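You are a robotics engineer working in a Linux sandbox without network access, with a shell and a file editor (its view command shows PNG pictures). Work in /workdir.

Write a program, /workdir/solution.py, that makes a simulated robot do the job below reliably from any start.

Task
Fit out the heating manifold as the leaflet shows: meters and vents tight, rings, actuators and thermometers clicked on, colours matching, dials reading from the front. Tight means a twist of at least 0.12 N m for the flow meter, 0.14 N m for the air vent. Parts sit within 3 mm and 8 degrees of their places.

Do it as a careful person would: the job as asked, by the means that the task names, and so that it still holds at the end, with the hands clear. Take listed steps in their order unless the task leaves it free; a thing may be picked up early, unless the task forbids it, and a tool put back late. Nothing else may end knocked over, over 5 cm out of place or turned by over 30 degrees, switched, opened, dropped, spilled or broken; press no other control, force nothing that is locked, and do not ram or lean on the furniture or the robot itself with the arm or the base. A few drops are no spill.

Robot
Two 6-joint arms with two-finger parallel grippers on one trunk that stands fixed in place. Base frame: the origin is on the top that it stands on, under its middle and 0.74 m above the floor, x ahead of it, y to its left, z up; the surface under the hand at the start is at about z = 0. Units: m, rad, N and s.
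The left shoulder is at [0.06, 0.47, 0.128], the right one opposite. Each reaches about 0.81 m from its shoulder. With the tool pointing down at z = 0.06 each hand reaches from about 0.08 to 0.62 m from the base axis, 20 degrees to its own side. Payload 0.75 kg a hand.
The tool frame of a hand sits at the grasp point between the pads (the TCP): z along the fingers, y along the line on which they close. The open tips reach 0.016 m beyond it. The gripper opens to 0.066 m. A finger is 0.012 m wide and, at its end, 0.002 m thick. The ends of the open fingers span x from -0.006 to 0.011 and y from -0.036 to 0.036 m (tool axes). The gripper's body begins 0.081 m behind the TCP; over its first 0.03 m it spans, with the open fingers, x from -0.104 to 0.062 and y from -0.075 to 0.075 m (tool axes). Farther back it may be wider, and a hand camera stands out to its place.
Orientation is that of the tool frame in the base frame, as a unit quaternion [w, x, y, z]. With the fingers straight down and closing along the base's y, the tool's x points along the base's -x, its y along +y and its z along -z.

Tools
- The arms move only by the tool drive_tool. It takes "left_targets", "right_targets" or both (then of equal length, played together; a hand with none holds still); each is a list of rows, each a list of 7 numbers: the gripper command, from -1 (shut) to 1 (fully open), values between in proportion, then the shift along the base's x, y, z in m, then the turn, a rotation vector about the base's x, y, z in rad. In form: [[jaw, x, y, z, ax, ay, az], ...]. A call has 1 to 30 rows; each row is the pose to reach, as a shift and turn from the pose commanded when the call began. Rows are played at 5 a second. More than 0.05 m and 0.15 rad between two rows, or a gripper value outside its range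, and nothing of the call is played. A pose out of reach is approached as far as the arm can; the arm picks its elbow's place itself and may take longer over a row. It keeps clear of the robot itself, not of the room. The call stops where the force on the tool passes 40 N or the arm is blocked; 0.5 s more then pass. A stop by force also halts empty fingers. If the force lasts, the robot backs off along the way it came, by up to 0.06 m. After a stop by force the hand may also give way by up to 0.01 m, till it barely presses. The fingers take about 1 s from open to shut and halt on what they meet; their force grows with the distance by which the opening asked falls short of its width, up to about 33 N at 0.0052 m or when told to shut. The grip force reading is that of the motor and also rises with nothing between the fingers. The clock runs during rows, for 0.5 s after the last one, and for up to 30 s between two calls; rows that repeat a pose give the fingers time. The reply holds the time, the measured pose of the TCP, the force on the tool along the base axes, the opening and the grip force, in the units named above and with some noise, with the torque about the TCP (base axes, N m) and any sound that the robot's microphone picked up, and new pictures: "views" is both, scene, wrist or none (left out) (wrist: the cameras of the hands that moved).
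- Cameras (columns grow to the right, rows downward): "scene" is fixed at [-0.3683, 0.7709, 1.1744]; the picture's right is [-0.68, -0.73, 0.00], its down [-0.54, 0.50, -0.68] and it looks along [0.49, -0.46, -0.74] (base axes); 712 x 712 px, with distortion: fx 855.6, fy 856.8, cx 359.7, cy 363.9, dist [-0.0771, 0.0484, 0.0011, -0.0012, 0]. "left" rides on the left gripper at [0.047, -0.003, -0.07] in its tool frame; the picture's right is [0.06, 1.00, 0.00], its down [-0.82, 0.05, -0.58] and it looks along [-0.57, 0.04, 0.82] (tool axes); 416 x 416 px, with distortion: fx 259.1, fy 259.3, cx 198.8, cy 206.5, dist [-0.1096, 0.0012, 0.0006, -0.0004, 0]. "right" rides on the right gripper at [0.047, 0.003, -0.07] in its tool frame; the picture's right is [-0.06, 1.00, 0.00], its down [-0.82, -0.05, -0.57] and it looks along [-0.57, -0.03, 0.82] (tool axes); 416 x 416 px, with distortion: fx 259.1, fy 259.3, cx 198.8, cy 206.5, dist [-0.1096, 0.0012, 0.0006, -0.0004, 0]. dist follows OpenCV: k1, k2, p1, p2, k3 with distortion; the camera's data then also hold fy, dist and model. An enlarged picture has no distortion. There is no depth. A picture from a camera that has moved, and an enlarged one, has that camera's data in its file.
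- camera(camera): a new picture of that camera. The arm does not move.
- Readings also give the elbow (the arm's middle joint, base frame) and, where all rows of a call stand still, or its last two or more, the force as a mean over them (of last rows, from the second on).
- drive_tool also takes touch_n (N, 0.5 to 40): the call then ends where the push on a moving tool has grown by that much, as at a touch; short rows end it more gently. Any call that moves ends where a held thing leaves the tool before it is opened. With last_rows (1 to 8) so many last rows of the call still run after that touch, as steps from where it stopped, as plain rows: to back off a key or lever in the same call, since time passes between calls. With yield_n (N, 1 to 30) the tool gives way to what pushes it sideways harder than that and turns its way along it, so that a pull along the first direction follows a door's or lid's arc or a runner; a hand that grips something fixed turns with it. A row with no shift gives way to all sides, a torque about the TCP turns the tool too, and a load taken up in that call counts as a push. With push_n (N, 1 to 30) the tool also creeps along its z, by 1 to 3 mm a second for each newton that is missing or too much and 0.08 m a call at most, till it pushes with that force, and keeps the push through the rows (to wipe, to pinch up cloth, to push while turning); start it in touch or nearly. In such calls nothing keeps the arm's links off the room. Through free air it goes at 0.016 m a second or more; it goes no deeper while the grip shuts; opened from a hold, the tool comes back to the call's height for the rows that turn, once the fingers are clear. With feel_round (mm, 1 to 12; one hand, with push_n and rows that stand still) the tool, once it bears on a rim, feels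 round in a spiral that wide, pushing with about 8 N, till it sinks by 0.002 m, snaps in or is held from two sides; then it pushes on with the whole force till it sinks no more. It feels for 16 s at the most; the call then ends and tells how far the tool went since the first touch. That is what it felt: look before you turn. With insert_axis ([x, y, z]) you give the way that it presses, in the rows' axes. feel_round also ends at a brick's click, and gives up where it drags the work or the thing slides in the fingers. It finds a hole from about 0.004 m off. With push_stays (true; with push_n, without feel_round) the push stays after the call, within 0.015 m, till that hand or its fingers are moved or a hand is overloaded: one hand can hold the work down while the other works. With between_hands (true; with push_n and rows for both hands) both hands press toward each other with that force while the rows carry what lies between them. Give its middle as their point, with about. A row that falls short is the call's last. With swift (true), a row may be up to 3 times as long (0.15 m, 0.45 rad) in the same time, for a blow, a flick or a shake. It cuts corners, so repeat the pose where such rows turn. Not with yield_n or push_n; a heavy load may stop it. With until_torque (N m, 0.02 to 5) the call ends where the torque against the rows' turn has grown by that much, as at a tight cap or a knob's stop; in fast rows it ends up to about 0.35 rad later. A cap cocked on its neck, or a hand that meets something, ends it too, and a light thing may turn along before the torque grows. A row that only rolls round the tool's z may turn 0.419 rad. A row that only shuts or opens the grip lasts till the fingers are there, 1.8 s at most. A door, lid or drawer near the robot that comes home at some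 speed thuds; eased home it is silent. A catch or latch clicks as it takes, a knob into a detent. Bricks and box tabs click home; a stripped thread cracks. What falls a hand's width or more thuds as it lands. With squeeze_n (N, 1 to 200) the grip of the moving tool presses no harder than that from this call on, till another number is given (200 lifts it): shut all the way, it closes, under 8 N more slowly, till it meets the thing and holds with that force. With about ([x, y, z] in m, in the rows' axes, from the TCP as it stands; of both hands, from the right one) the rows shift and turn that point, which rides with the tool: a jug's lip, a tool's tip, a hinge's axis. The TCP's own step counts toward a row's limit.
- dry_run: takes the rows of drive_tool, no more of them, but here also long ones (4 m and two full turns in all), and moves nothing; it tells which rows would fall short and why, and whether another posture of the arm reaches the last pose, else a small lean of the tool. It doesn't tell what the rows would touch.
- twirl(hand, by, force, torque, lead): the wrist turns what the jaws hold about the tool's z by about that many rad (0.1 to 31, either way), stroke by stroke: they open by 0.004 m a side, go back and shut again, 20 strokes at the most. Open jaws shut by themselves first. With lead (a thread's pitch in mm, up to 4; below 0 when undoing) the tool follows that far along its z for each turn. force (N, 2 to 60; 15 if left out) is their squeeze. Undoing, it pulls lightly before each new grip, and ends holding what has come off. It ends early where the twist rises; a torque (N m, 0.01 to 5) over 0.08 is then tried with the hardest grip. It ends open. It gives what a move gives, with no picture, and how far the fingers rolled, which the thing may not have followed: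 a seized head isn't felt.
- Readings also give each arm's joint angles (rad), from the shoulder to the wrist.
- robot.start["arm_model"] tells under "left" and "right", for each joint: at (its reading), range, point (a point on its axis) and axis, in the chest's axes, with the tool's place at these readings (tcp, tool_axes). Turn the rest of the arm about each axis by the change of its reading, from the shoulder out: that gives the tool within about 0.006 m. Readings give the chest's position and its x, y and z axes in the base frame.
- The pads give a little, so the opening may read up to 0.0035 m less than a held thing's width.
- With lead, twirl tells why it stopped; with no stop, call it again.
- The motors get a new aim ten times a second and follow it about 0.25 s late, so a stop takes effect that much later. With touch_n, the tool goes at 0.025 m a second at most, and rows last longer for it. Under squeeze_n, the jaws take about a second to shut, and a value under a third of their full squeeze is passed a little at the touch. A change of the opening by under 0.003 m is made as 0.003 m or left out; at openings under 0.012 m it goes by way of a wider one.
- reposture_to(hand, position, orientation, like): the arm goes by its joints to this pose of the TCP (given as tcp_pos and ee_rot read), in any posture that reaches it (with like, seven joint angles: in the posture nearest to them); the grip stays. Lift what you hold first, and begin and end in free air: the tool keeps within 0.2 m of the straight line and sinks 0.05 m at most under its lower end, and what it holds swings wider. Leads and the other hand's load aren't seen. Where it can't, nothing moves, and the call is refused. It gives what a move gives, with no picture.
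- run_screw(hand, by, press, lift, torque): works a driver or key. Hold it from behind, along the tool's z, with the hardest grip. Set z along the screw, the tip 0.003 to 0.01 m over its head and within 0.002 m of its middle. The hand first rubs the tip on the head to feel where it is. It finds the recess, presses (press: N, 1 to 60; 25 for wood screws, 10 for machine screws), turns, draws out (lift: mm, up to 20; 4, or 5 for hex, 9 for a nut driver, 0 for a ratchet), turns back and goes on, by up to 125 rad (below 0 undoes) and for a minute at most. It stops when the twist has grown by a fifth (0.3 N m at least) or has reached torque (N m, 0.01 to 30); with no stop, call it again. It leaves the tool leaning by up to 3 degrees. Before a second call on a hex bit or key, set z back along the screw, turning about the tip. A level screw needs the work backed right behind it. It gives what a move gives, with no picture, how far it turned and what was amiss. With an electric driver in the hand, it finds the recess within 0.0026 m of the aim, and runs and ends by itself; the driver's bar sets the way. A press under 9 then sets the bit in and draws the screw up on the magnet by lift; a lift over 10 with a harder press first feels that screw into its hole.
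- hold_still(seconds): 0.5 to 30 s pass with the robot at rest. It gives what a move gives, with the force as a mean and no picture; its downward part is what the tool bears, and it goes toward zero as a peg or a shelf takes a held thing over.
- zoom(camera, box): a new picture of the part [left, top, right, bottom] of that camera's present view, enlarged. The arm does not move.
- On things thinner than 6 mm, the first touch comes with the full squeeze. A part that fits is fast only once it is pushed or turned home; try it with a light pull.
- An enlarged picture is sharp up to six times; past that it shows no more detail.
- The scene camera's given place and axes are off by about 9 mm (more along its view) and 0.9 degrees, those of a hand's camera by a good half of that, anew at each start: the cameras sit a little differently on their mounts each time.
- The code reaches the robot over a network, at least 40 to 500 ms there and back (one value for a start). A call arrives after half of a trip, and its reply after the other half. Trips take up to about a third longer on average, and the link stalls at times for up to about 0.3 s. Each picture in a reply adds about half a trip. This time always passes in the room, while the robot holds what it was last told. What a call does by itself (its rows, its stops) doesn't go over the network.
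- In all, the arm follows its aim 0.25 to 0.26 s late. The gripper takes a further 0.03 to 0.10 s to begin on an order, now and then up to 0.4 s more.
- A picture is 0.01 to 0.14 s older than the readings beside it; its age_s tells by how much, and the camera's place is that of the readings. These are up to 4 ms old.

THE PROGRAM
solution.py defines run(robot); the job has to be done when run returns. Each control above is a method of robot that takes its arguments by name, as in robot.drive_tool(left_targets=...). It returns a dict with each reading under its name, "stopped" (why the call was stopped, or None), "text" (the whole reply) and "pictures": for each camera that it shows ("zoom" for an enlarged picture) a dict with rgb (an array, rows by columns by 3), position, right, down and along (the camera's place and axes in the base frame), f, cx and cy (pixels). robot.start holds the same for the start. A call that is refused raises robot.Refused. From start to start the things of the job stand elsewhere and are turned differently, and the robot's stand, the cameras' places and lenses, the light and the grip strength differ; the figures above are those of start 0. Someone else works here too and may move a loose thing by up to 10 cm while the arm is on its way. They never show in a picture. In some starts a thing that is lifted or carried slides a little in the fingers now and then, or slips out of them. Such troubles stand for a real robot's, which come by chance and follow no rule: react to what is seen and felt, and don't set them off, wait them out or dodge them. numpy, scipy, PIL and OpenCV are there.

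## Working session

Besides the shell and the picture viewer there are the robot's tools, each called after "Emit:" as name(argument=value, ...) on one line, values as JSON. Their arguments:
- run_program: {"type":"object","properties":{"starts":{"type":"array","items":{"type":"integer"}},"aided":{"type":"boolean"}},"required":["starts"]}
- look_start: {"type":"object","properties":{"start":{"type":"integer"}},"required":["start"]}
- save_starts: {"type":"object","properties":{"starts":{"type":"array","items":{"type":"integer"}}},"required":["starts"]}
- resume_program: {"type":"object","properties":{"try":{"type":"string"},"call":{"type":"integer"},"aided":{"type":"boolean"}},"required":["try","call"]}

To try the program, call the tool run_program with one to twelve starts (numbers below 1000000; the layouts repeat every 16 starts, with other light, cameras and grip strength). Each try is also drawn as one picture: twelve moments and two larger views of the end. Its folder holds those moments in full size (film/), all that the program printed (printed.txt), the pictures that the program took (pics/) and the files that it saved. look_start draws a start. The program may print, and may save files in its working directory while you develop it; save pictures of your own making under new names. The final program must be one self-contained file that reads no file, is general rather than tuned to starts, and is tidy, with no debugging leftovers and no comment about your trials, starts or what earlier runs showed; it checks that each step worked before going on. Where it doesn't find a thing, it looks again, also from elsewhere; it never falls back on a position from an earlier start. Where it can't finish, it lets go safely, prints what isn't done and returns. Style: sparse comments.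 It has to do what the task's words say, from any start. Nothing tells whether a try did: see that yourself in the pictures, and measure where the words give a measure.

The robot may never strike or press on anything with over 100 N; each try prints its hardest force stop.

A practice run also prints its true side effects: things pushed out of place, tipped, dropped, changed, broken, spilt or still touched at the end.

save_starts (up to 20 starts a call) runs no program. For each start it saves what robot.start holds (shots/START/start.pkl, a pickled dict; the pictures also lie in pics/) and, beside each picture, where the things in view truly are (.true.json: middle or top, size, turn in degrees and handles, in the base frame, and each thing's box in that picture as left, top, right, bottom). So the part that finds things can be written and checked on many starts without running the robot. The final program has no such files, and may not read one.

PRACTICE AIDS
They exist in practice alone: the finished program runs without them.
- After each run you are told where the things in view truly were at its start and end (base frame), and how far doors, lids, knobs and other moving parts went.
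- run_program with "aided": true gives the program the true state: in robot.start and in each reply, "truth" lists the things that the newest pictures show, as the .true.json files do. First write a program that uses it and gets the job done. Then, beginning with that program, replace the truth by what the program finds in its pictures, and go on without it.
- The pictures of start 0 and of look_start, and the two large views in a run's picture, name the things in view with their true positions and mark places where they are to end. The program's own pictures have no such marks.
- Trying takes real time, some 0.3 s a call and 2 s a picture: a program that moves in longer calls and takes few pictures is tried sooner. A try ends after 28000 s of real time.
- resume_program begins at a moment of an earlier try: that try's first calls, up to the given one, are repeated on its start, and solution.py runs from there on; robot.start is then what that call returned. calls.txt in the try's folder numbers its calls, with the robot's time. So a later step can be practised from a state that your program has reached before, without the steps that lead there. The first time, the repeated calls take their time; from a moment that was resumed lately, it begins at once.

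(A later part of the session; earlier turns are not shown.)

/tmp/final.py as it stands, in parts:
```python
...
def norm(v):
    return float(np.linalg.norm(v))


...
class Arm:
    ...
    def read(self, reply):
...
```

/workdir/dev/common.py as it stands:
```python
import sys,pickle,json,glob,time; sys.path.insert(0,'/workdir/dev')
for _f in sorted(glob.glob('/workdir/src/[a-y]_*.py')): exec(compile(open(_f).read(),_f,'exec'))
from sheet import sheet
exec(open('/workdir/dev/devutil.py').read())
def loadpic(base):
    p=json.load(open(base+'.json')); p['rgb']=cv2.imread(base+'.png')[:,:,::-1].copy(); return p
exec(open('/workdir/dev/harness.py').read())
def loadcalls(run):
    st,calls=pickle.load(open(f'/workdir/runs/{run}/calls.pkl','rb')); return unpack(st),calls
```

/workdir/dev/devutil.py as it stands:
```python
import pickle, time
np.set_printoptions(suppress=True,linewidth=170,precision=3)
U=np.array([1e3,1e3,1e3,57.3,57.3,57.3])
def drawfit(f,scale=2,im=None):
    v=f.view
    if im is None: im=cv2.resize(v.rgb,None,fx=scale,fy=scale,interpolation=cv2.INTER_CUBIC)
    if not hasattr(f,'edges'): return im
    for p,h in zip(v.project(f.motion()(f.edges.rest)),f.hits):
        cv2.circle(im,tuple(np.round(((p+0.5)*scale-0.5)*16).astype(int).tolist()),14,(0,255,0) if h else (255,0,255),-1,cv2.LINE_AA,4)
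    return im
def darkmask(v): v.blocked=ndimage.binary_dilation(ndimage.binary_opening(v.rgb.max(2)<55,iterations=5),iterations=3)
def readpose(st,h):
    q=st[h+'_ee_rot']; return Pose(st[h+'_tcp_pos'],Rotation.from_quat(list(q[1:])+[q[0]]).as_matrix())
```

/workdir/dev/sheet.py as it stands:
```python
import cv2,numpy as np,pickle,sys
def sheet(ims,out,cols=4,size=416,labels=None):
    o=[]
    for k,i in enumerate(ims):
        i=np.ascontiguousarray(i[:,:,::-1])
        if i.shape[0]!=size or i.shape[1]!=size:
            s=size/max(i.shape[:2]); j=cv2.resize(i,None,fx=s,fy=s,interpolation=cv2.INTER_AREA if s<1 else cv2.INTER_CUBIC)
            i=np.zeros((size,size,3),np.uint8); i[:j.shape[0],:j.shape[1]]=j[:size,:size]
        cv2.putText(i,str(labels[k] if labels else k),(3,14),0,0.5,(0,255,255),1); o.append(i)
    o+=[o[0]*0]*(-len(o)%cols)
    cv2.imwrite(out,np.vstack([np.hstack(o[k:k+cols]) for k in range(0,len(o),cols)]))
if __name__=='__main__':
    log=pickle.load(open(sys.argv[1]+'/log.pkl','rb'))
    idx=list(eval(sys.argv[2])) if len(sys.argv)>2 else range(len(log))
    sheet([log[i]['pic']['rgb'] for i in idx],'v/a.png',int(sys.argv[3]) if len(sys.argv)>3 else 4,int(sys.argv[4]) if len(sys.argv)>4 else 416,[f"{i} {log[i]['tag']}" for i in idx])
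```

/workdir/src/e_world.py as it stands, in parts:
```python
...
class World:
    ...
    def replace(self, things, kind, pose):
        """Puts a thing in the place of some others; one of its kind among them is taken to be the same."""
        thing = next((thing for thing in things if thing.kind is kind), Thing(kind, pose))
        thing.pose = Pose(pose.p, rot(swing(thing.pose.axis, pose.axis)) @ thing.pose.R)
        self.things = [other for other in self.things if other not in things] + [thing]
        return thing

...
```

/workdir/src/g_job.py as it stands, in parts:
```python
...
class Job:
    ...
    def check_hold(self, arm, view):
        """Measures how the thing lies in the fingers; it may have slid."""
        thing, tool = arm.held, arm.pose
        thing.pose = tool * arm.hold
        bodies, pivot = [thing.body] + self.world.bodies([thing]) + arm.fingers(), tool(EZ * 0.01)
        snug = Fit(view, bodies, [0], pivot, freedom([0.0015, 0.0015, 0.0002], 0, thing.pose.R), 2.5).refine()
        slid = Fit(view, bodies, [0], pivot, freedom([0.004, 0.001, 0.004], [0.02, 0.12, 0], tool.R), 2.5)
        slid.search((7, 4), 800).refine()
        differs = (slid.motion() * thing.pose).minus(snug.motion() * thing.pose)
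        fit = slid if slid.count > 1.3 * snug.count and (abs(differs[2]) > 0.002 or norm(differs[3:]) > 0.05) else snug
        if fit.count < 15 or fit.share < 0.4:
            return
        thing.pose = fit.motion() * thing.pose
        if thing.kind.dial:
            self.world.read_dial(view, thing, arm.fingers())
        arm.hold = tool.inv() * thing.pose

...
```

```bash
cd /workdir && cat src/d_arm.py
```

```text
# ---------------------------------------------------------------- the arms

JOINTS = (0, 1, 3, 4, 5, 6)
OPEN = 0.066
# Prior of the calibration: joint offsets, camera mount (shift, turn), base (shift, turn).
CALIBRATION = np.r_[0.015, 0.012, 0.015, 0.055, 0.04, 0.055, [0.005] * 3, [0.007] * 3,
                    0.03, 0.03, 0.005, 0.004, 0.004, 0.012]
BAND = np.array([0.0042, 0.002, 0.003, 0.0015, 0.001, 0.005])
STIFFNESS = np.array([60, 265, 227, 20, 70, 20])
READING_NOISE = np.r_[[0.00025] * 3, [0.0012] * 3]
# The robot keeps these points of a hand about this far from the foot of its arm.
HAND_POINTS = np.array([(6, -26, -24), (6, 26, -24), (-5, -19, -94), (-5, 19, -94)]) * MM
FOOT_DISTANCES = np.array([138, 138, 168, 168]) * MM


class Mishap(Exception):
    """Something did not go as planned; the step has to look again."""


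def floats(values):
    return [float(v) for v in values]


def about(point, v):
    R = rot(v)
    return Pose(point - R @ point, R)


class Chain:
    """Kinematics of one arm as its motors see it."""

    def __init__(self, model, chest):
        self.axes, self.points, whole = [], [], Pose(chest)
        for j in JOINTS:
            axis, point = np.array(model["axis"][j]), np.array(model["point"][j])
            self.axes.append(whole.R @ unit(axis))
            self.points.append(whole(point))
            whole = whole * about(point, -unit(axis) * model["at"][j])
        self.tool = whole * Pose(model["tcp"], np.array(model["tool_axes"]).T)
        self.tool.R = rot(rotvec(self.tool.R))
        self.limits = np.array([model["range"][j] for j in JOINTS])
        self.shoulder, self.elbow, self.wrist = self.points[1], self.points[2], self.points[4]
        self.upper, self.fore = norm(self.elbow - self.shoulder), norm(self.wrist - self.elbow)
        self.wrist_in_tool = self.tool.inv()(self.wrist)

    def forward(self, q):
        """The tool's pose, and each joint's axis and a point on it."""
        whole, axes, points = Pose(), [], []
        for axis, point, angle in zip(self.axes, self.points, q):
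            axes.append(whole.R @ axis)
            points.append(whole(point))
            whole = whole * about(point, axis * angle)
        return whole * self.tool, np.array(axes), np.array(points)

    def pose(self, q):
        return self.forward(q)[0]

    def jacobian(self, q, point=None):
        tool, axes, points = self.forward(q)
        return np.r_[np.cross(axes, (tool.p if point is None else point) - points).T, axes.T]

    def inverse(self, pose, polish=2):
        """Elbow-up joint angles for a pose, and how far the wrist is from full stretch."""
        def elevation(v):
            return np.arctan2(v[2], v[0])

        to = pose(self.wrist_in_tool) - self.shoulder
        slack = self.upper + self.fore - norm(to)
        span = np.clip(norm(to), 0.05, self.upper + self.fore - 1e-4)
        upper = np.arctan2(to[2], np.hypot(*to[:2])) + np.arccos(
            (self.upper ** 2 + span ** 2 - self.fore ** 2) / (2 * self.upper * span))
        bend = np.arccos((span ** 2 - self.upper ** 2 - self.fore ** 2) / (2 * self.upper * self.fore))
        q = np.zeros(6)
        q[0] = np.arctan2(to[1], to[0]) * self.axes[0][2]
        q[1] = elevation(self.elbow - self.shoulder) - upper
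        q[2] = wrap(elevation(self.wrist - self.elbow) - (upper - bend) - q[1])
        rest = self.pose(q).R.T @ pose.R
        roll, pitch = self.tool.R.T @ self.axes[3], self.tool.R.T @ self.axes[4]
        frame = np.c_[roll, pitch, np.cross(roll, pitch)]
        q[3:] = Rotation.from_matrix(frame.T @ rest @ frame).as_euler("XYX")
        q[5] *= np.sign(self.axes[3] @ self.axes[5])
        for _ in range(polish if slack > 0.002 else 0):
            q += np.linalg.lstsq(self.jacobian(q), pose.minus(self.pose(q)), rcond=1e-3)[0]
        return q, slack


class Arm:
    """An arm that learns from its camera where its hand truly is, and allows for its joints' friction."""

    def __init__(self, robot, name):
        self.robot, self.name = robot, name
        self.chain = Chain(robot.start["arm_model"][name], robot.start["chest position"])
        self.forget()
        self.lean = np.zeros(6)
        self.jaw = 1.0
        self.held = self.hold = None
        self.target = None
        self.sounds = ""
        self.casts = []
        self.read(robot.start)
        self.aim = self.reading.R
        self.mount = self.reading.inv() * View(robot.start["pictures"][name]).given

    def read(self, reply):
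        w, x, y, z = reply[self.name + "_ee_rot"]
        self.reading = Pose(reply[self.name + "_tcp_pos"], Rotation.from_quat([x, y, z, w]).as_matrix())
        self.q = self.chain.inverse(self.reading)[0]
        self.width = reply[self.name + "_gripper_width"]
        self.force = np.array(reply[self.name + "_ft_force"])
        self.torque = np.array(reply[self.name + "_ft_torque"])
        self.sounds += str(reply.get("heard") or "")

    # ---- where the hand truly is

    def forget(self):
        self.error, self.error_covariance = np.zeros(18), np.diag(CALIBRATION ** 2)
        self.sightings, self.local = [], np.zeros(3)

    def base(self):
        return Pose(self.error[12:15] + self.local) * about(self.chain.shoulder, self.error[15:])

    @property
    def shoulder(self):
        return self.chain.shoulder + self.error[12:15]

    def true_pose(self, q):
        return self.base() * self.chain.pose(q + self.error[:6])

    @property
    def pose(self):
        return self.true_pose(self.q)

    @property
    def true_mount(self):
        return self.mount.moved(self.error[6:9], self.error[9:12])

    def joints_for(self, pose, polish=2):
        q, slack = self.chain.inverse(self.base().inv() * pose, polish)
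        return q - self.error[:6], slack

    def allows(self, q):
        inside = np.all((q > self.chain.limits[:, 0] + 0.05) & (q < self.chain.limits[:, 1] - 0.05))
        return inside and abs(q[3]) < 1.5 and q[4] > 0.25

    def cramp(self, tool):
        """By about how much a pose is too near to the arm's foot."""
        return np.max(FOOT_DISTANCES - np.linalg.norm(tool(HAND_POINTS) - (*self.shoulder[:2], 0.03), axis=1))

    def near_trunk(self, tool):
        return norm(self.base().inv()(tool.p)[:2]) < 0.22

    def passes_trunk(self, tool):
        out, trunk = (tool.p - self.shoulder)[:2], -self.chain.shoulder[:2]
        along = unit(out) @ trunk
        return 0 < along < norm(out) - 0.11 and norm(trunk - along * unit(out)) < 0.11

    def reaches(self, pose, spare=0.007):
        q, slack = self.joints_for(pose, 0)
        return slack > spare and self.allows(q)

    def within_reach(self, pose):
        """The pose, with the fingers swung outwards as far as the arm needs to get there."""
        sideways = unit(np.cross(pose.p - self.shoulder, EZ))
        for angle in np.arange(0, 1.0, 0.01):
            swung = pose.moved(0, sideways * angle)
            if norm(swung(self.chain.wrist_in_tool) - self.shoulder) < self.chain.upper + self.chain.fore - 0.004:
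                if swung.p[2] < 0.06 or self.joints_for(swung, 0)[0][4] < self.chain.limits[4, 1] - 0.04:
                    break
        return swung

    def camera_model(self, q):
        """The camera's pose and its derivative by the calibration; for q None, in the tool's frame."""
        slope = np.zeros((6, 18))
        if q is None:
            slope[:, 6:12] = np.eye(6)
            return self.true_mount, slope
        tool = self.true_pose(q)
        camera = tool * self.true_mount
        slope[:, :6] = self.chain.jacobian(q + self.error[:6], self.base().inv()(camera.p))
        slope[:, 6:12] = np.kron(np.eye(2), tool.R)
        slope[:, 12:] = np.eye(6)
        slope[:3, 15:] = np.cross(np.eye(3), camera.p - self.chain.shoulder).T
        return camera, slope

    def calibrate(self, q, camera, covariance):
        self.sightings.append((q, camera, np.linalg.inv(covariance)))
        if len(self.sightings) > 50:
            del self.sightings[20]
        for _ in range(4 if len(self.sightings) < 12 else 1):
            normal = np.diag(CALIBRATION ** -2)
            pull = -normal @ self.error
            for q, seen, information in self.sightings:
                expected, slope = self.camera_model(q)
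                miss = seen.minus(expected)
                weight = information / (1 + (miss @ information @ miss / 40 if len(self.sightings) > 8 else 0))
                normal = normal + slope.T @ weight @ slope
                pull = pull + slope.T @ weight @ miss
            self.error_covariance = np.linalg.inv(normal)
            self.error = self.error + self.error_covariance @ pull

    def fingers(self, tool=None):
        tool = self.pose if tool is None else tool
        return [(FINGERS[side], tool * Pose(side * EY * self.width / 2)) for side in (-1, 1)]

    def look(self):
        """A picture, taken again if the hand had not come to rest."""
        for _ in range(3):
            reply = self.robot.camera(camera=self.name)
            self.sounds += str(reply.get("heard") or "")
            view = View(reply["pictures"][self.name])
            before, self.reading = self.reading, view.given * self.mount.inv()
            if norm(self.reading.minus(before) / READING_NOISE) < 2.5:
                break
        view.q = self.q = self.chain.inverse(self.reading)[0]
        if len(self.casts) < 12:
            self.casts.append(colour_cast(view))
        view.pose, view.casts = self.camera_model(view.q)[0], self.casts
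        return view

    def sight(self, view, bodies, chosen, on_hand=False, focus=None):
        """Fits bodies of known place and learns from it; what error is left at the focus is allowed for locally."""
        q, self.local = None if on_hand else view.q, np.zeros(3)
        view.pose, slope = self.camera_model(q)
        noise = np.diag(READING_NOISE ** 2) * (0.2 if on_hand else 1)
        prior = slope @ self.error_covariance @ slope.T + 9 * noise
        fit = Fit(view, bodies, chosen, view.pose.p, np.linalg.cholesky(prior).T)
        spread = np.sqrt(np.trace(prior[:3, :3])) / 0.15 + np.sqrt(np.trace(prior[3:, 3:]))
        if spread > 0.03:
            fit.search((12, 8, 4) if spread > 0.06 else (5,), 9000 if spread > 0.06 else 600)
        fit.refine((4, 3, 2, 1.5) if spread > 0.03 else (3, 1.5, 1.5))
        seen = fit.motion().inv() * view.pose
        good = fit.count > (40 if on_hand else 90) and fit.share > 0.5
        if good:
            information = np.linalg.inv(fit.covariance) - 0.999 * np.eye(6)
            unbiased = np.linalg.solve(information, np.linalg.solve(fit.covariance, fit.x))
            covariance = fit.freedom.T @ np.linalg.inv(information) @ fit.freedom
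            self.calibrate(q, fit.motion(unbiased).inv() * view.pose, 3 * covariance + noise)
            if focus is not None:
                self.local = np.clip(0.7 * (focus - (self.camera_model(q)[0] * seen.inv())(focus)), -0.002, 0.002)
        view.pose = self.camera_model(view.q)[0]
        return good

    def sight_fingers(self, views):
        """Finds the fingers in the mean of some pictures, in which all else is blurred."""
        mean = copy.copy(views[0])
        mean.image = np.mean([view.image for view in views], 0)
        return all(self.sight(mean, self.fingers(Pose()), [0, 1], on_hand=True) for _ in range(2))

    # ---- moving

    def lag(self, q, lean):
        """How far the joints' aim lies beyond where they come to rest."""
        _, axes, points = self.chain.forward(q)
        lever = np.cross(axes, points[5] - points)[:, 2]
        return lean * (BAND + np.abs(lever) * (0, 0.018, 0.012, 0, 0, 0)) + lever * (0, 0.035, 0.03, 0, 0, 0)

    def present_aim(self):
        """The joints' aim: known from the last move if the hand bears on something, else from where it rests."""
        return self.q + self.lag(self.q, self.lean) if self.target is None else self.target

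    def send(self, rows, target):
        rows = [[self.jaw] + floats(row) for row in rows]
        reply = self.robot.drive_tool(**{self.name + "_targets": rows})
        self.read(reply)
        short = re.search(r"out of reach\D*(\d+)", reply["text"])
        stopped = reply["stopped"] or (f"the {self.name} hand fell short in row {short[1]}" if short else "")
        last = re.search(r"in row (\d+)", stopped)
        if "measured one" in stopped:
            self.aim, self.target, self.lean = self.reading.R, self.q, np.zeros(6)
        else:
            self.aim = rot(rows[min(int(last[1]), len(rows)) - 1 if last else -1][4:]) @ self.aim
            self.target = None if stopped else target
        return stopped

    def play(self, aims, jaw=None, bearing=False):
        """Sends the rows for a list of joint aims."""
        self.jaw = self.jaw if jaw is None else float(np.clip(2 * jaw / OPEN - 1, -1, 1))
        miss = rotvec(self.aim @ self.chain.pose(aims[0]).R.T)
        offset = np.r_[0, 0, 0, np.linalg.lstsq(self.chain.jacobian(aims[0])[3:, 3:], miss, rcond=0.05)[0]]
        poses = [self.chain.pose(aims[0] + offset)]
        for before, q in zip(aims, aims[1:]):
            step = self.chain.pose(q + offset).minus(poses[-1])
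            count = int(max(norm(step[:3]) / 0.047, norm(step[3:]) / 0.14)) + 1
            poses += [self.chain.pose(between + offset) for between in np.linspace(before, q, count + 1)[1:]]
        stopped = ""
        while len(poses) > 1 and not stopped:
            rows = []
            for pose in poses[1:31]:
                row = pose.minus(poses[0])
                if rows and norm(row[3:]) > 2.6:
                    break
                rows.append(row)
            poses = poses[len(rows):]
            stopped = self.send(rows, aims[-1] if bearing else None)
        if stopped and not bearing:
            raise Mishap(stopped)

    def roll(self, by):
        """Turns the last joint alone, clockwise as seen from the wrist; returns the twist that it meets."""
        count, sense = int(abs(by) / 0.415) + 1, np.sign(self.chain.axes[5] @ self.chain.tool.axis)
        rows = [np.r_[0, 0, 0, self.aim[:, 2] * by * (k + 1) / count] for k in range(count)]
        self.lean[5] = sense * np.sign(by)
        stopped = self.send(rows, self.present_aim() + sense * by * np.eye(6)[5])
        if stopped:
            raise Mishap(stopped)
        return -self.torque @ self.reading.axis

    def anchor(self):
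        """Tells the arm outright where it is, so that the way in which the tool is aimed is known."""
        aim = self.chain.pose(self.q + self.lag(self.q, 0))
        x, y, z, w = Rotation.from_matrix(aim.R).as_quat()
        self.read(self.robot.reposture_to(hand=self.name, position=floats(aim.p), orientation=floats([w, x, y, z]),
                                          like=floats(np.insert(self.q, 2, 0))))
        self.aim, self.target, self.lean = aim.R, None, np.zeros(6)

    def way(self, corners, start=None, step=0.01):
        """Joint angles along a way from corner to corner (true poses) that bends round the shoulder."""
        way, centre = [self.q if start is None else start], self.shoulder * (1, 1, 0)
        for corner in corners:
            first, last = way[-1], self.joints_for(self.within_reach(corner))[0]
            begin = self.true_pose(first)
            a, b = begin.p - centre, corner.p - centre
            turn = heading(b) - heading(a)
            b, axis = rot(-EZ * turn) @ b, rot(-EZ * turn) @ corner.axis
            count = int(max(norm(corner.p - begin.p), abs(last[5] - first[5]) / 10, norm(axis - begin.axis) / 3) / step)
            for t in np.arange(1, count + 1) / (count + 1):
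                bent = Pose(a + t * (b - a), rot(t * swing(begin.axis, axis)) @ begin.R)
                q = self.joints_for(self.within_reach(Pose(centre, rot(EZ * t * turn)) * bent), 0)[0]
                q[5] = first[5] + t * (last[5] - first[5])
                way.append(q)
            way.append(last)
        return np.array(way)

    def permits(self, tool, opening):
        """Whether the robot would let the hand come down to a pose, which it won't close to its own body."""
        if self.cramp(tool) < -0.04 and not self.near_trunk(tool):
            return True
        deeper = tool.moved(0.002 * (unit(self.shoulder - tool.p) - EZ))
        way = self.way([self.pose.moved(EZ * 0.1), tool.moved(EZ * 0.15), deeper], step=0.03)
        origin = Pose(self.chain.pose(self.present_aim()).p, self.aim)
        rows = [self.chain.pose(way[k]).minus(origin) for k in np.linspace(1, len(way) - 1, 14).round().astype(int)]
        for before, row in zip(rows, rows[1:]):
            if before[3:] @ row[3:] < -4:
                row[3:] -= 2 * np.pi * unit(row[3:])
        reply = self.robot.dry_run(**{self.name + "_targets": [[2 * opening / OPEN - 1] + floats(row) for row in rows]})
        return not re.search(r"14 \(row \d+: the arm would meet (?!the other)", reply["text"])

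    def follow(self, corners, speed=0.04, jaw=None, bearing=False):
        """Goes along the corners at so many metres a row, easing out at the end."""
        way = self.way(corners)
        steps = [self.chain.pose(b).minus(self.chain.pose(a)) for a, b in zip(way, way[1:])]
        cost = np.r_[0, np.cumsum([max(norm(s[:3]) / speed, norm(s[3:]) / 0.125, 1e-6) for s in steps])]
        marks, rate = [cost[-1]], min(0.004 / speed, 0.5)
        while marks[-1] > 1e-9:
            marks.append(max(marks[-1] - min(rate, 0.35 + 0.5 * marks[-1]), 0))
            rate = min(2 * rate, 1)
        stops = np.array([np.interp(marks[::-1], cost, way[:, j]) for j in range(6)]).T
        aims = [self.present_aim()]
        for before, q in zip(stops, stops[1:]):
            self.lean = np.clip(self.lean + (q - before) / 0.001, -1, 1)
            aims.append(q + self.lag(q, self.lean))
        self.play(aims, jaw, bearing)

    def nudge(self, goal):
        """A short move in which each joint that has to turn is taken through its dead band."""
        aims = [self.present_aim()]
        wanted = self.joints_for(goal)[0] - self.q
        turns = np.abs(wanted) > (0.0005, 0.0006, 0.0007, 0.0015, 0.0015, 0.006)
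        wanted, self.lean = wanted * turns, np.where(turns, np.sign(wanted), self.lean)
        step = self.chain.jacobian(self.q) @ wanted
        count = int(max(norm(step[:3]) / 0.006, norm(step[3:]) / 0.05)) + 1
        aims += [q + self.lag(q, self.lean) for q in np.linspace(self.q, self.q + wanted, count + 1)[1:]]
        self.play(aims + aims[-1:])

    def settle(self, goal, tolerance, point=(0, 0, TIP), tries=3):
        """Nudges until a point that rides with the tool is where the goal puts it; returns the miss."""
        goal = self.within_reach(goal)
        for left in range(tries, -1, -1):
            miss = norm((goal(point) - self.pose(point)) * (1, 1, 0.5))
            if not left or miss < tolerance and norm(goal.minus(self.pose)[3:]) < 0.02:
                return miss
            self.nudge(goal)

    def bear(self, goal, force=0.0):
        """Aims at a pose near by and bears straight down there, whatever holds the hand back."""
        q = self.joints_for(goal)[0]
        loaded = q - force * self.chain.jacobian(q)[2] / STIFFNESS
        first = self.present_aim()
        self.lean = np.clip((loaded - self.q) / 0.005, -1, 1)
        last = loaded + self.lag(q, self.lean)
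        count = int(norm(self.chain.pose(last).p - self.chain.pose(first).p) / 0.006) + 1
        self.play([*np.linspace(first, last, count + 1), last], bearing=True)

    def grip(self, opening):
        self.play([self.present_aim()] * 2, opening, self.target is not None)


def hand_pose(p, yaw, tilt=0.0):
    """Fingers down; yaw is the way the camera looks, and tilt swings the fingers that way."""
    return Pose(p, rot(EZ * yaw) @ rot(-EY * tilt) @ DOWN)
```

```bash
cd /workdir && python - <<'EOF'
p='src/g_job.py'; s=open(p).read()
old="""        fit = slid if slid.count > 1.3 * snug.count and (abs(differs[2]) > 0.002 or norm(differs[3:]) > 0.05) else snug
"""
new="""        moved = abs(differs[2]) > 0.002 or norm(differs[3:]) > 0.05
        # Things seldom rise in the fingers, so that takes more proof.
        fit = slid if moved and slid.count > (1.8 if differs[2] > 0.002 else 1.3) * snug.count else snug
"""
assert old in s; open(p,'w').write(s.replace(old,new))
EOF
grep -n "did not get" -B22 -A14 runs/064_start9008/log.txt | cut -c1-260; cat build.py; ls exp
```

```text
362-[821 1004s]    sight False 0/0.00 cam change [-0.2  0.1 -0.1  0.   0.   0. ] local [0. 0. 0.]
363-[822 1006s]    settle 1.9 of 2.0 in 0
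364-[823 1008s]    settle 0.8 of 1.1 in 0
365-[824 1008s]    shut 23.6
366-[825 1010s] -- deliver
367-[827 1016s]    hold ['174/0.64', '175/0.64'] change [ 0.4  0.1  0.1 -0.   0.   0. ] slant 0.2 w 23.6 TRUE[8.6 2.3 3.1] tilt 0 z 0.148
368-[827 1016s]    insert [337.7 164.   84. ] L [337.7 161.8 102.9] yaw 270 tilt 0 q [ 0.85  0.32  1.56 -0.01  1.23 -0.74]
369-[829 1019s]    settle 0.8 of 0.9 in 1
370-[829 1019s]    aligned [337.4 163.6 125.9] wanted [337.7 164.  127. ] local [0.1 0.1 0.3]
371-[831 1021s]    bear 3 miss [ 0.3  0.3 -2.1] F [ 0.4 -0.6  2.2] origin z 112.9
372-[833 1024s]    bear 4 miss [0.1 0.2 0.5] F [0.5 1.6 7.8] origin z 84.5
373-[834 1025s]    bear 0 miss [-0.1  0.2  0.4] F [-2.3  1.3 -1.8] origin z 84.9
374-[838 1028s]    site True 82.7 80/0.90 TRUE[8.9 2.6 4.8] tilt 0 z 0.09
375-[838 1028s] -- fasten
376-[838 1028s] done lock collar for yellow
377-[838 1028s] ===== adapter ring for yellow real 865
378-[838 1028s] -- fetch
379-[839 1028s]    permits True cramp -397.6 L [115.6 -89.6  18.7] yaw 15 tilt 11 q [1.39 0.96 0.74 0.2  1.39 1.6 ] every row is in reach
380-[839 1028s] choose adapter ring@[111.2 -90.8  -0.8] tilt 0 L [115.6 -89.6  18.7] yaw 15 tilt 11 q [1.39 0.96 0.74 0.2  1.39 1.6 ] cost 3.5
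381-[842 1034s]    permits True cramp -397.5 L [116.1 -89.6  17.8] yaw 15 tilt 11 q [1.39 0.96 0.74 0.2  1.39 1.6 ] every row is in reach
382-[846 1039s]    settle 3.8 of 2.0 in 3
383-[850 1044s]    settle 6.3 of 1.1 in 3
384:[850 1044s] PRINT Trying again after: the hand did not get to the adapter ring
385-[850 1044s] MISHAP w 46.7 L [110.3 -91.5  20.9] yaw 15 tilt 11 q [1.4  0.95 0.73 0.19 1.4  1.61]
386-[851 1045s]    bear 0 miss [-0.3  0.2  0.4] F [ -5.4 -11.2  17.5] 
387-[853 1048s] -- fetch
388-[854 1048s]    permits True cramp -386.3 L [113.9 -86.8  17.8] yaw 60 tilt 11 q [1.42 0.81 1.03 0.13 1.11 2.39] every row is in reach
389-[855 1048s]    permits True cramp -402.5 L [114.1 -90.8  17.8] yaw 0 tilt 0 q [ 1.46  0.99  0.65 -0.01  1.45  1.44] every row is in reach
390-[855 1048s] choose adapter ring@[111.6 -90.8  -1.7] tilt 0 L [114.1 -90.8  17.8] yaw 0 tilt 0 q [ 1.46  0.99  0.65 -0.01  1.45  1.44] cost 3.8
391-[858 1051s]    permits True cramp -397.2 L [114.4 -85.5  17.7] yaw 0 tilt 0 q [ 1.46  0.96  0.72 -0.01  1.42  1.44] every row is in reach
392-[862 1056s]    settle 3.2 of 2.0 in 3
393-[864 1058s]    settle 0.9 of 1.1 in 1
394-[865 1060s]    shut 33.8
395-[866 1061s] -- deliver
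396-[869 1065s]    hold ['252/0.64', '246/0.64'] change [-0.1  0.  -0.3 -0.  -0.   0. ] slant -0.0 w 33.8 TRUE[9.2 2.5 4.1] tilt 1 z 0.103
397-[869 1065s]    insert [252.7 164.2  62. ] L [253.3 161.9  81.8] yaw 285 tilt 0 q [ 1.02  0.19  1.83 -0.01  1.08 -0.32]
398-[870 1067s]    settle 0.7 of 0.9 in 0
#!/usr/bin/env python
"""build.py [exp/foo.py] : dev build;  build.py --final : plain concatenation"""
import sys,glob
src=''.join(open(f).read() for f in sorted(glob.glob('/workdir/src/[a-z]_*.py')))
if '--final' not in sys.argv:
    src+='\n\n'+open('/workdir/dev/sheet.py').read().split("if __name__")[0]+open('/workdir/dev/devutil.py').read()+'\n'+open('/workdir/dev/harness.py').read()
    for f in sys.argv[1:]: src+='\n\n'+open(f).read()
compile(src,'solution.py','exec')
open('/workdir/solution.py','w').write(src); print(len(src.splitlines()),'lines')
all.py
all2.py
collar1.py
collar2.py
collars.py
corner.py
drop.py
e1.py
e10.py
e11.py
e12.py
e2.py
e3.py
e4.py
e5.py
e6.py
e7.py
e8.py
e9.py
f1.py
f2.py
first.py
foot.py
g1.py
glare.py
graze.py
h1.py
h2.py
lib1.py
p1.py
p2.py
r1.py
vents.py
```

```bash
cd /workdir && cat dev/seq.py; ls runs/064_start9008 | head; sed -n '838,866p' runs/064_start9008/calls.txt | cut -c1-250; python dev/seq.py 064_start9008 838 870
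```

```text
import sys,glob,json,numpy as np
# lists pictures with the camera's place: run lo hi
run=sys.argv[1]; lo,hi=int(sys.argv[2]),int(sys.argv[3]); last=None; out=[]
for f in sorted(glob.glob(f'/workdir/runs/{run}/pics/*.json'),key=lambda f:int(f.split('/')[-1].split('_')[0])):
    n=int(f.split('/')[-1].split('_')[0])
    if not lo<=n<=hi or 'true' in f: continue
    p=json.load(open(f)); at=np.array(p['position'])+0.085*np.array(p['along'])
    if last is not None and np.linalg.norm(at-last[1])<0.001 and n-last[0]<3: out.pop()
    out.append(f"{n}{f.split('_')[-1][0]}({at[0]*1000:.0f},{at[1]*1000:.0f},{at[2]*1000:.0f})"); last=n,at
print(' '.join(out))
calls.pkl
calls.txt
ck_185.pkl
ck_194.pkl
ck_208.pkl
ck_302.pkl
ck_310.pkl
ck_323.pkl
ck_417.pkl
ck_423.pkl
838 1027.8 s camera
839 1028.8 s dry_run
840 1034.2 s drive_tool
841 1034.3 s camera
842 1034.8 s dry_run
843 1036.0 s drive_tool
844 1037.2 s drive_tool
845 1038.2 s drive_tool
846 1039.2 s drive_tool
847 1040.5 s drive_tool
848 1041.7 s drive_tool
849 1042.9 s drive_tool
850 1044.1 s drive_tool
851 1045.3 s drive_tool
852 1047.3 s drive_tool
853 1048.1 s reposture_to
854 1048.7 s dry_run
855 1048.8 s dry_run
856 1051.3 s drive_tool
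857 1051.4 s camera
858 1051.9 s dry_run
859 1053.1 s drive_tool
860 1054.1 s drive_tool
861 1055.3 s drive_tool
862 1056.2 s drive_tool
863 1057.5 s drive_tool
864 1058.5 s drive_tool
865 1059.6 s drive_tool
866 1060.8 s drive_tool
847l(351,29,127) 851l(222,498,47) 860l(348,74,160)
```

```bash
cd /workdir && python - <<'EOF'
exec(open('/workdir/dev/common.py').read())
st,calls=loadcalls('064_start9008')
for n in range(839,866):
    c=calls[n-1]
    r=c[-1] if isinstance(c,tuple) else c
    print(n,c[0], (r.get('text') or '')[:0] if isinstance(r,dict) else r, end=' ')
    if isinstance(r,dict) and 'left_tcp_pos' in r: print(np.round(np.array(r['left_tcp_pos'])*1000,1),r['left_ft_force'],r['left_ft_torque'],r.get('left_joint angles'),r['stopped'],r['left_gripper_width'])
    else: print()
EOF
ls runs/064_start9008/v | tail -40 | tr '\n' ' '; ls runs/064_start9008/film
```

```text
839 839  
840 840  [ 127.  -114.1   43. ] [-1.6, 10.2, 1.0] [-0.08, 0.05, 0.02] [1.393, 0.922, 0.0, 0.726, 0.192, 1.433, 1.618] None 0.0585
841 841  
842 842  
843 843  [ 126.2 -118.1   30.4] [-1.4, 3.3, 3.9] [0.13, -0.4, 0.12] [1.393, 0.96, 0.0, 0.696, 0.197, 1.428, 1.609] None 0.0467
844 844  [ 126.9 -118.6   29.4] [1.6, -18.1, 1.6] [0.33, -0.42, 0.0] [1.395, 0.946, 0.0, 0.726, 0.19, 1.4, 1.599] None 0.0467
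845 845  [ 126.1 -116.8   28.7] [-3.7, 6.3, 8.3] [0.29, -1.15, 0.06] [1.395, 0.948, 0.0, 0.724, 0.192, 1.408, 1.593] None 0.0467
846 846  [ 125.4 -118.2   28.8] [-3.8, 3.7, 10.8] [0.54, -1.48, -0.29] [1.396, 0.948, 0.0, 0.724, 0.195, 1.401, 1.6] None 0.0467
847 847  [ 123.8 -118.7   26. ] [-2.9, -8.3, 15.7] [0.73, -2.18, -0.02] [1.4, 0.949, 0.0, 0.731, 0.192, 1.391, 1.604] None 0.0467
848 848  [ 121.7 -118.2   23.6] [-3.5, -8.2, 19.4] [0.74, -2.72, 0.12] [1.401, 0.951, 0.0, 0.733, 0.194, 1.393, 1.606] None 0.0467
849 849  [ 121.8 -117.8   23.1] [-7.4, -1.6, 18.7] [0.78, -2.96, 0.12] [1.403, 0.955, 0.0, 0.728, 0.192, 1.398, 1.607] None 0.0467
850 850  [ 121.9 -118.    23.1] [-8.5, -8.2, 22.7] [0.69, -3.7, 0.66] [1.403, 0.955, 0.0, 0.731, 0.192, 1.396, 1.607] None 0.0467
851 851  [ 121.6 -117.8   23.5] [-5.4, -11.2, 17.5] [0.84, -2.76, 0.18] [1.401, 0.951, 0.0, 0.735, 0.195, 1.393, 1.606] None 0.0467
852 852  [ 127.2 -105.5   39.4] [-4.3, -1.5, -3.7] [0.01, -0.33, -0.16] [1.381, 0.948, 0.0, 0.691, 0.218, 1.503, 1.616] None 0.0467
853 853  [ 127.6 -106.6   39.2] [1.9, -12.4, 3.9] [0.12, -0.28, 0.03] [1.381, 0.949, 0.0, 0.688, 0.215, 1.501, 1.618] None 0.0467
854 854  
855 855  
856 856  [ 125.2 -113.7   43.3] [-0.4, 1.2, 3.1] [0.1, 0.03, 0.04] [1.461, 0.967, 0.0, 0.628, -0.002, 1.513, 1.436] None 0.0585
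857 857  
858 858  
859 859  [ 124.8 -111.9   21.3] [1.4, -7.9, 1.4] [0.11, 0.06, -0.07] [1.463, 0.958, 0.0, 0.716, -0.007, 1.431, 1.436] None 0.0467
860 860  [ 125.3 -115.    32.2] [1.7, -13.0, -1.4] [0.08, 0.06, -0.07] [1.463, 0.958, 0.0, 0.681, -0.009, 1.456, 1.436] None 0.0467
861 861  [ 125.2 -111.6   21.1] [2.2, -18.9, -0.7] [0.12, -0.06, -0.01] [1.459, 0.953, 0.0, 0.724, -0.002, 1.424, 1.436] None 0.0467
862 862  [ 126.7 -114.6   28. ] [1.6, -14.6, -2.2] [0.07, 0.06, -0.07] [1.459, 0.953, 0.0, 0.703, -0.009, 1.433, 1.436] None 0.0467
863 863  [ 124.8 -110.7   18.8] [1.4, -13.6, 5.5] [0.02, -0.03, -0.07] [1.461, 0.951, 0.0, 0.738, -0.003, 1.415, 1.438] None 0.0464
864 864  [ 125.  -111.7   21. ] [-1.5, 17.5, -0.9] [-0.14, -0.03, -0.08] [1.461, 0.958, 0.0, 0.716, -0.003, 1.431, 1.438] None 0.0467
865 865  [ 125.4 -113.    20.8] [0.9, 1.1, 2.0] [0.07, 0.01, -0.06] [1.461, 0.958, 0.0, 0.716, -0.005, 1.424, 1.438] None 0.0338
794.pkl 794s.pkl 798.pkl 8.pkl 807.pkl 807h.pkl 81.pkl 819.pkl 819s.pkl 821.pkl 827.pkl 827h.pkl 838.pkl 838s.pkl 841.pkl 857.pkl 869.pkl 869h.pkl 87.pkl 87h.pkl 882.pkl 882s.pkl 886.pkl 892.pkl 892h.pkl 905.pkl 905s.pkl 907.pkl 917.pkl 917h.pkl 932.pkl 932s.pkl 935.pkl 942.pkl 942h.pkl 954.pkl 954s.pkl 97.pkl 97s.pkl scene.pkl 00_0s.png
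01_38s.png
02_88s.png
03_154s.png
04_213s.png
05_297s.png
06_409s.png
07_564s.png
08_734s.png
09_908s.png
10_1061s.png
11_1181s.png
```

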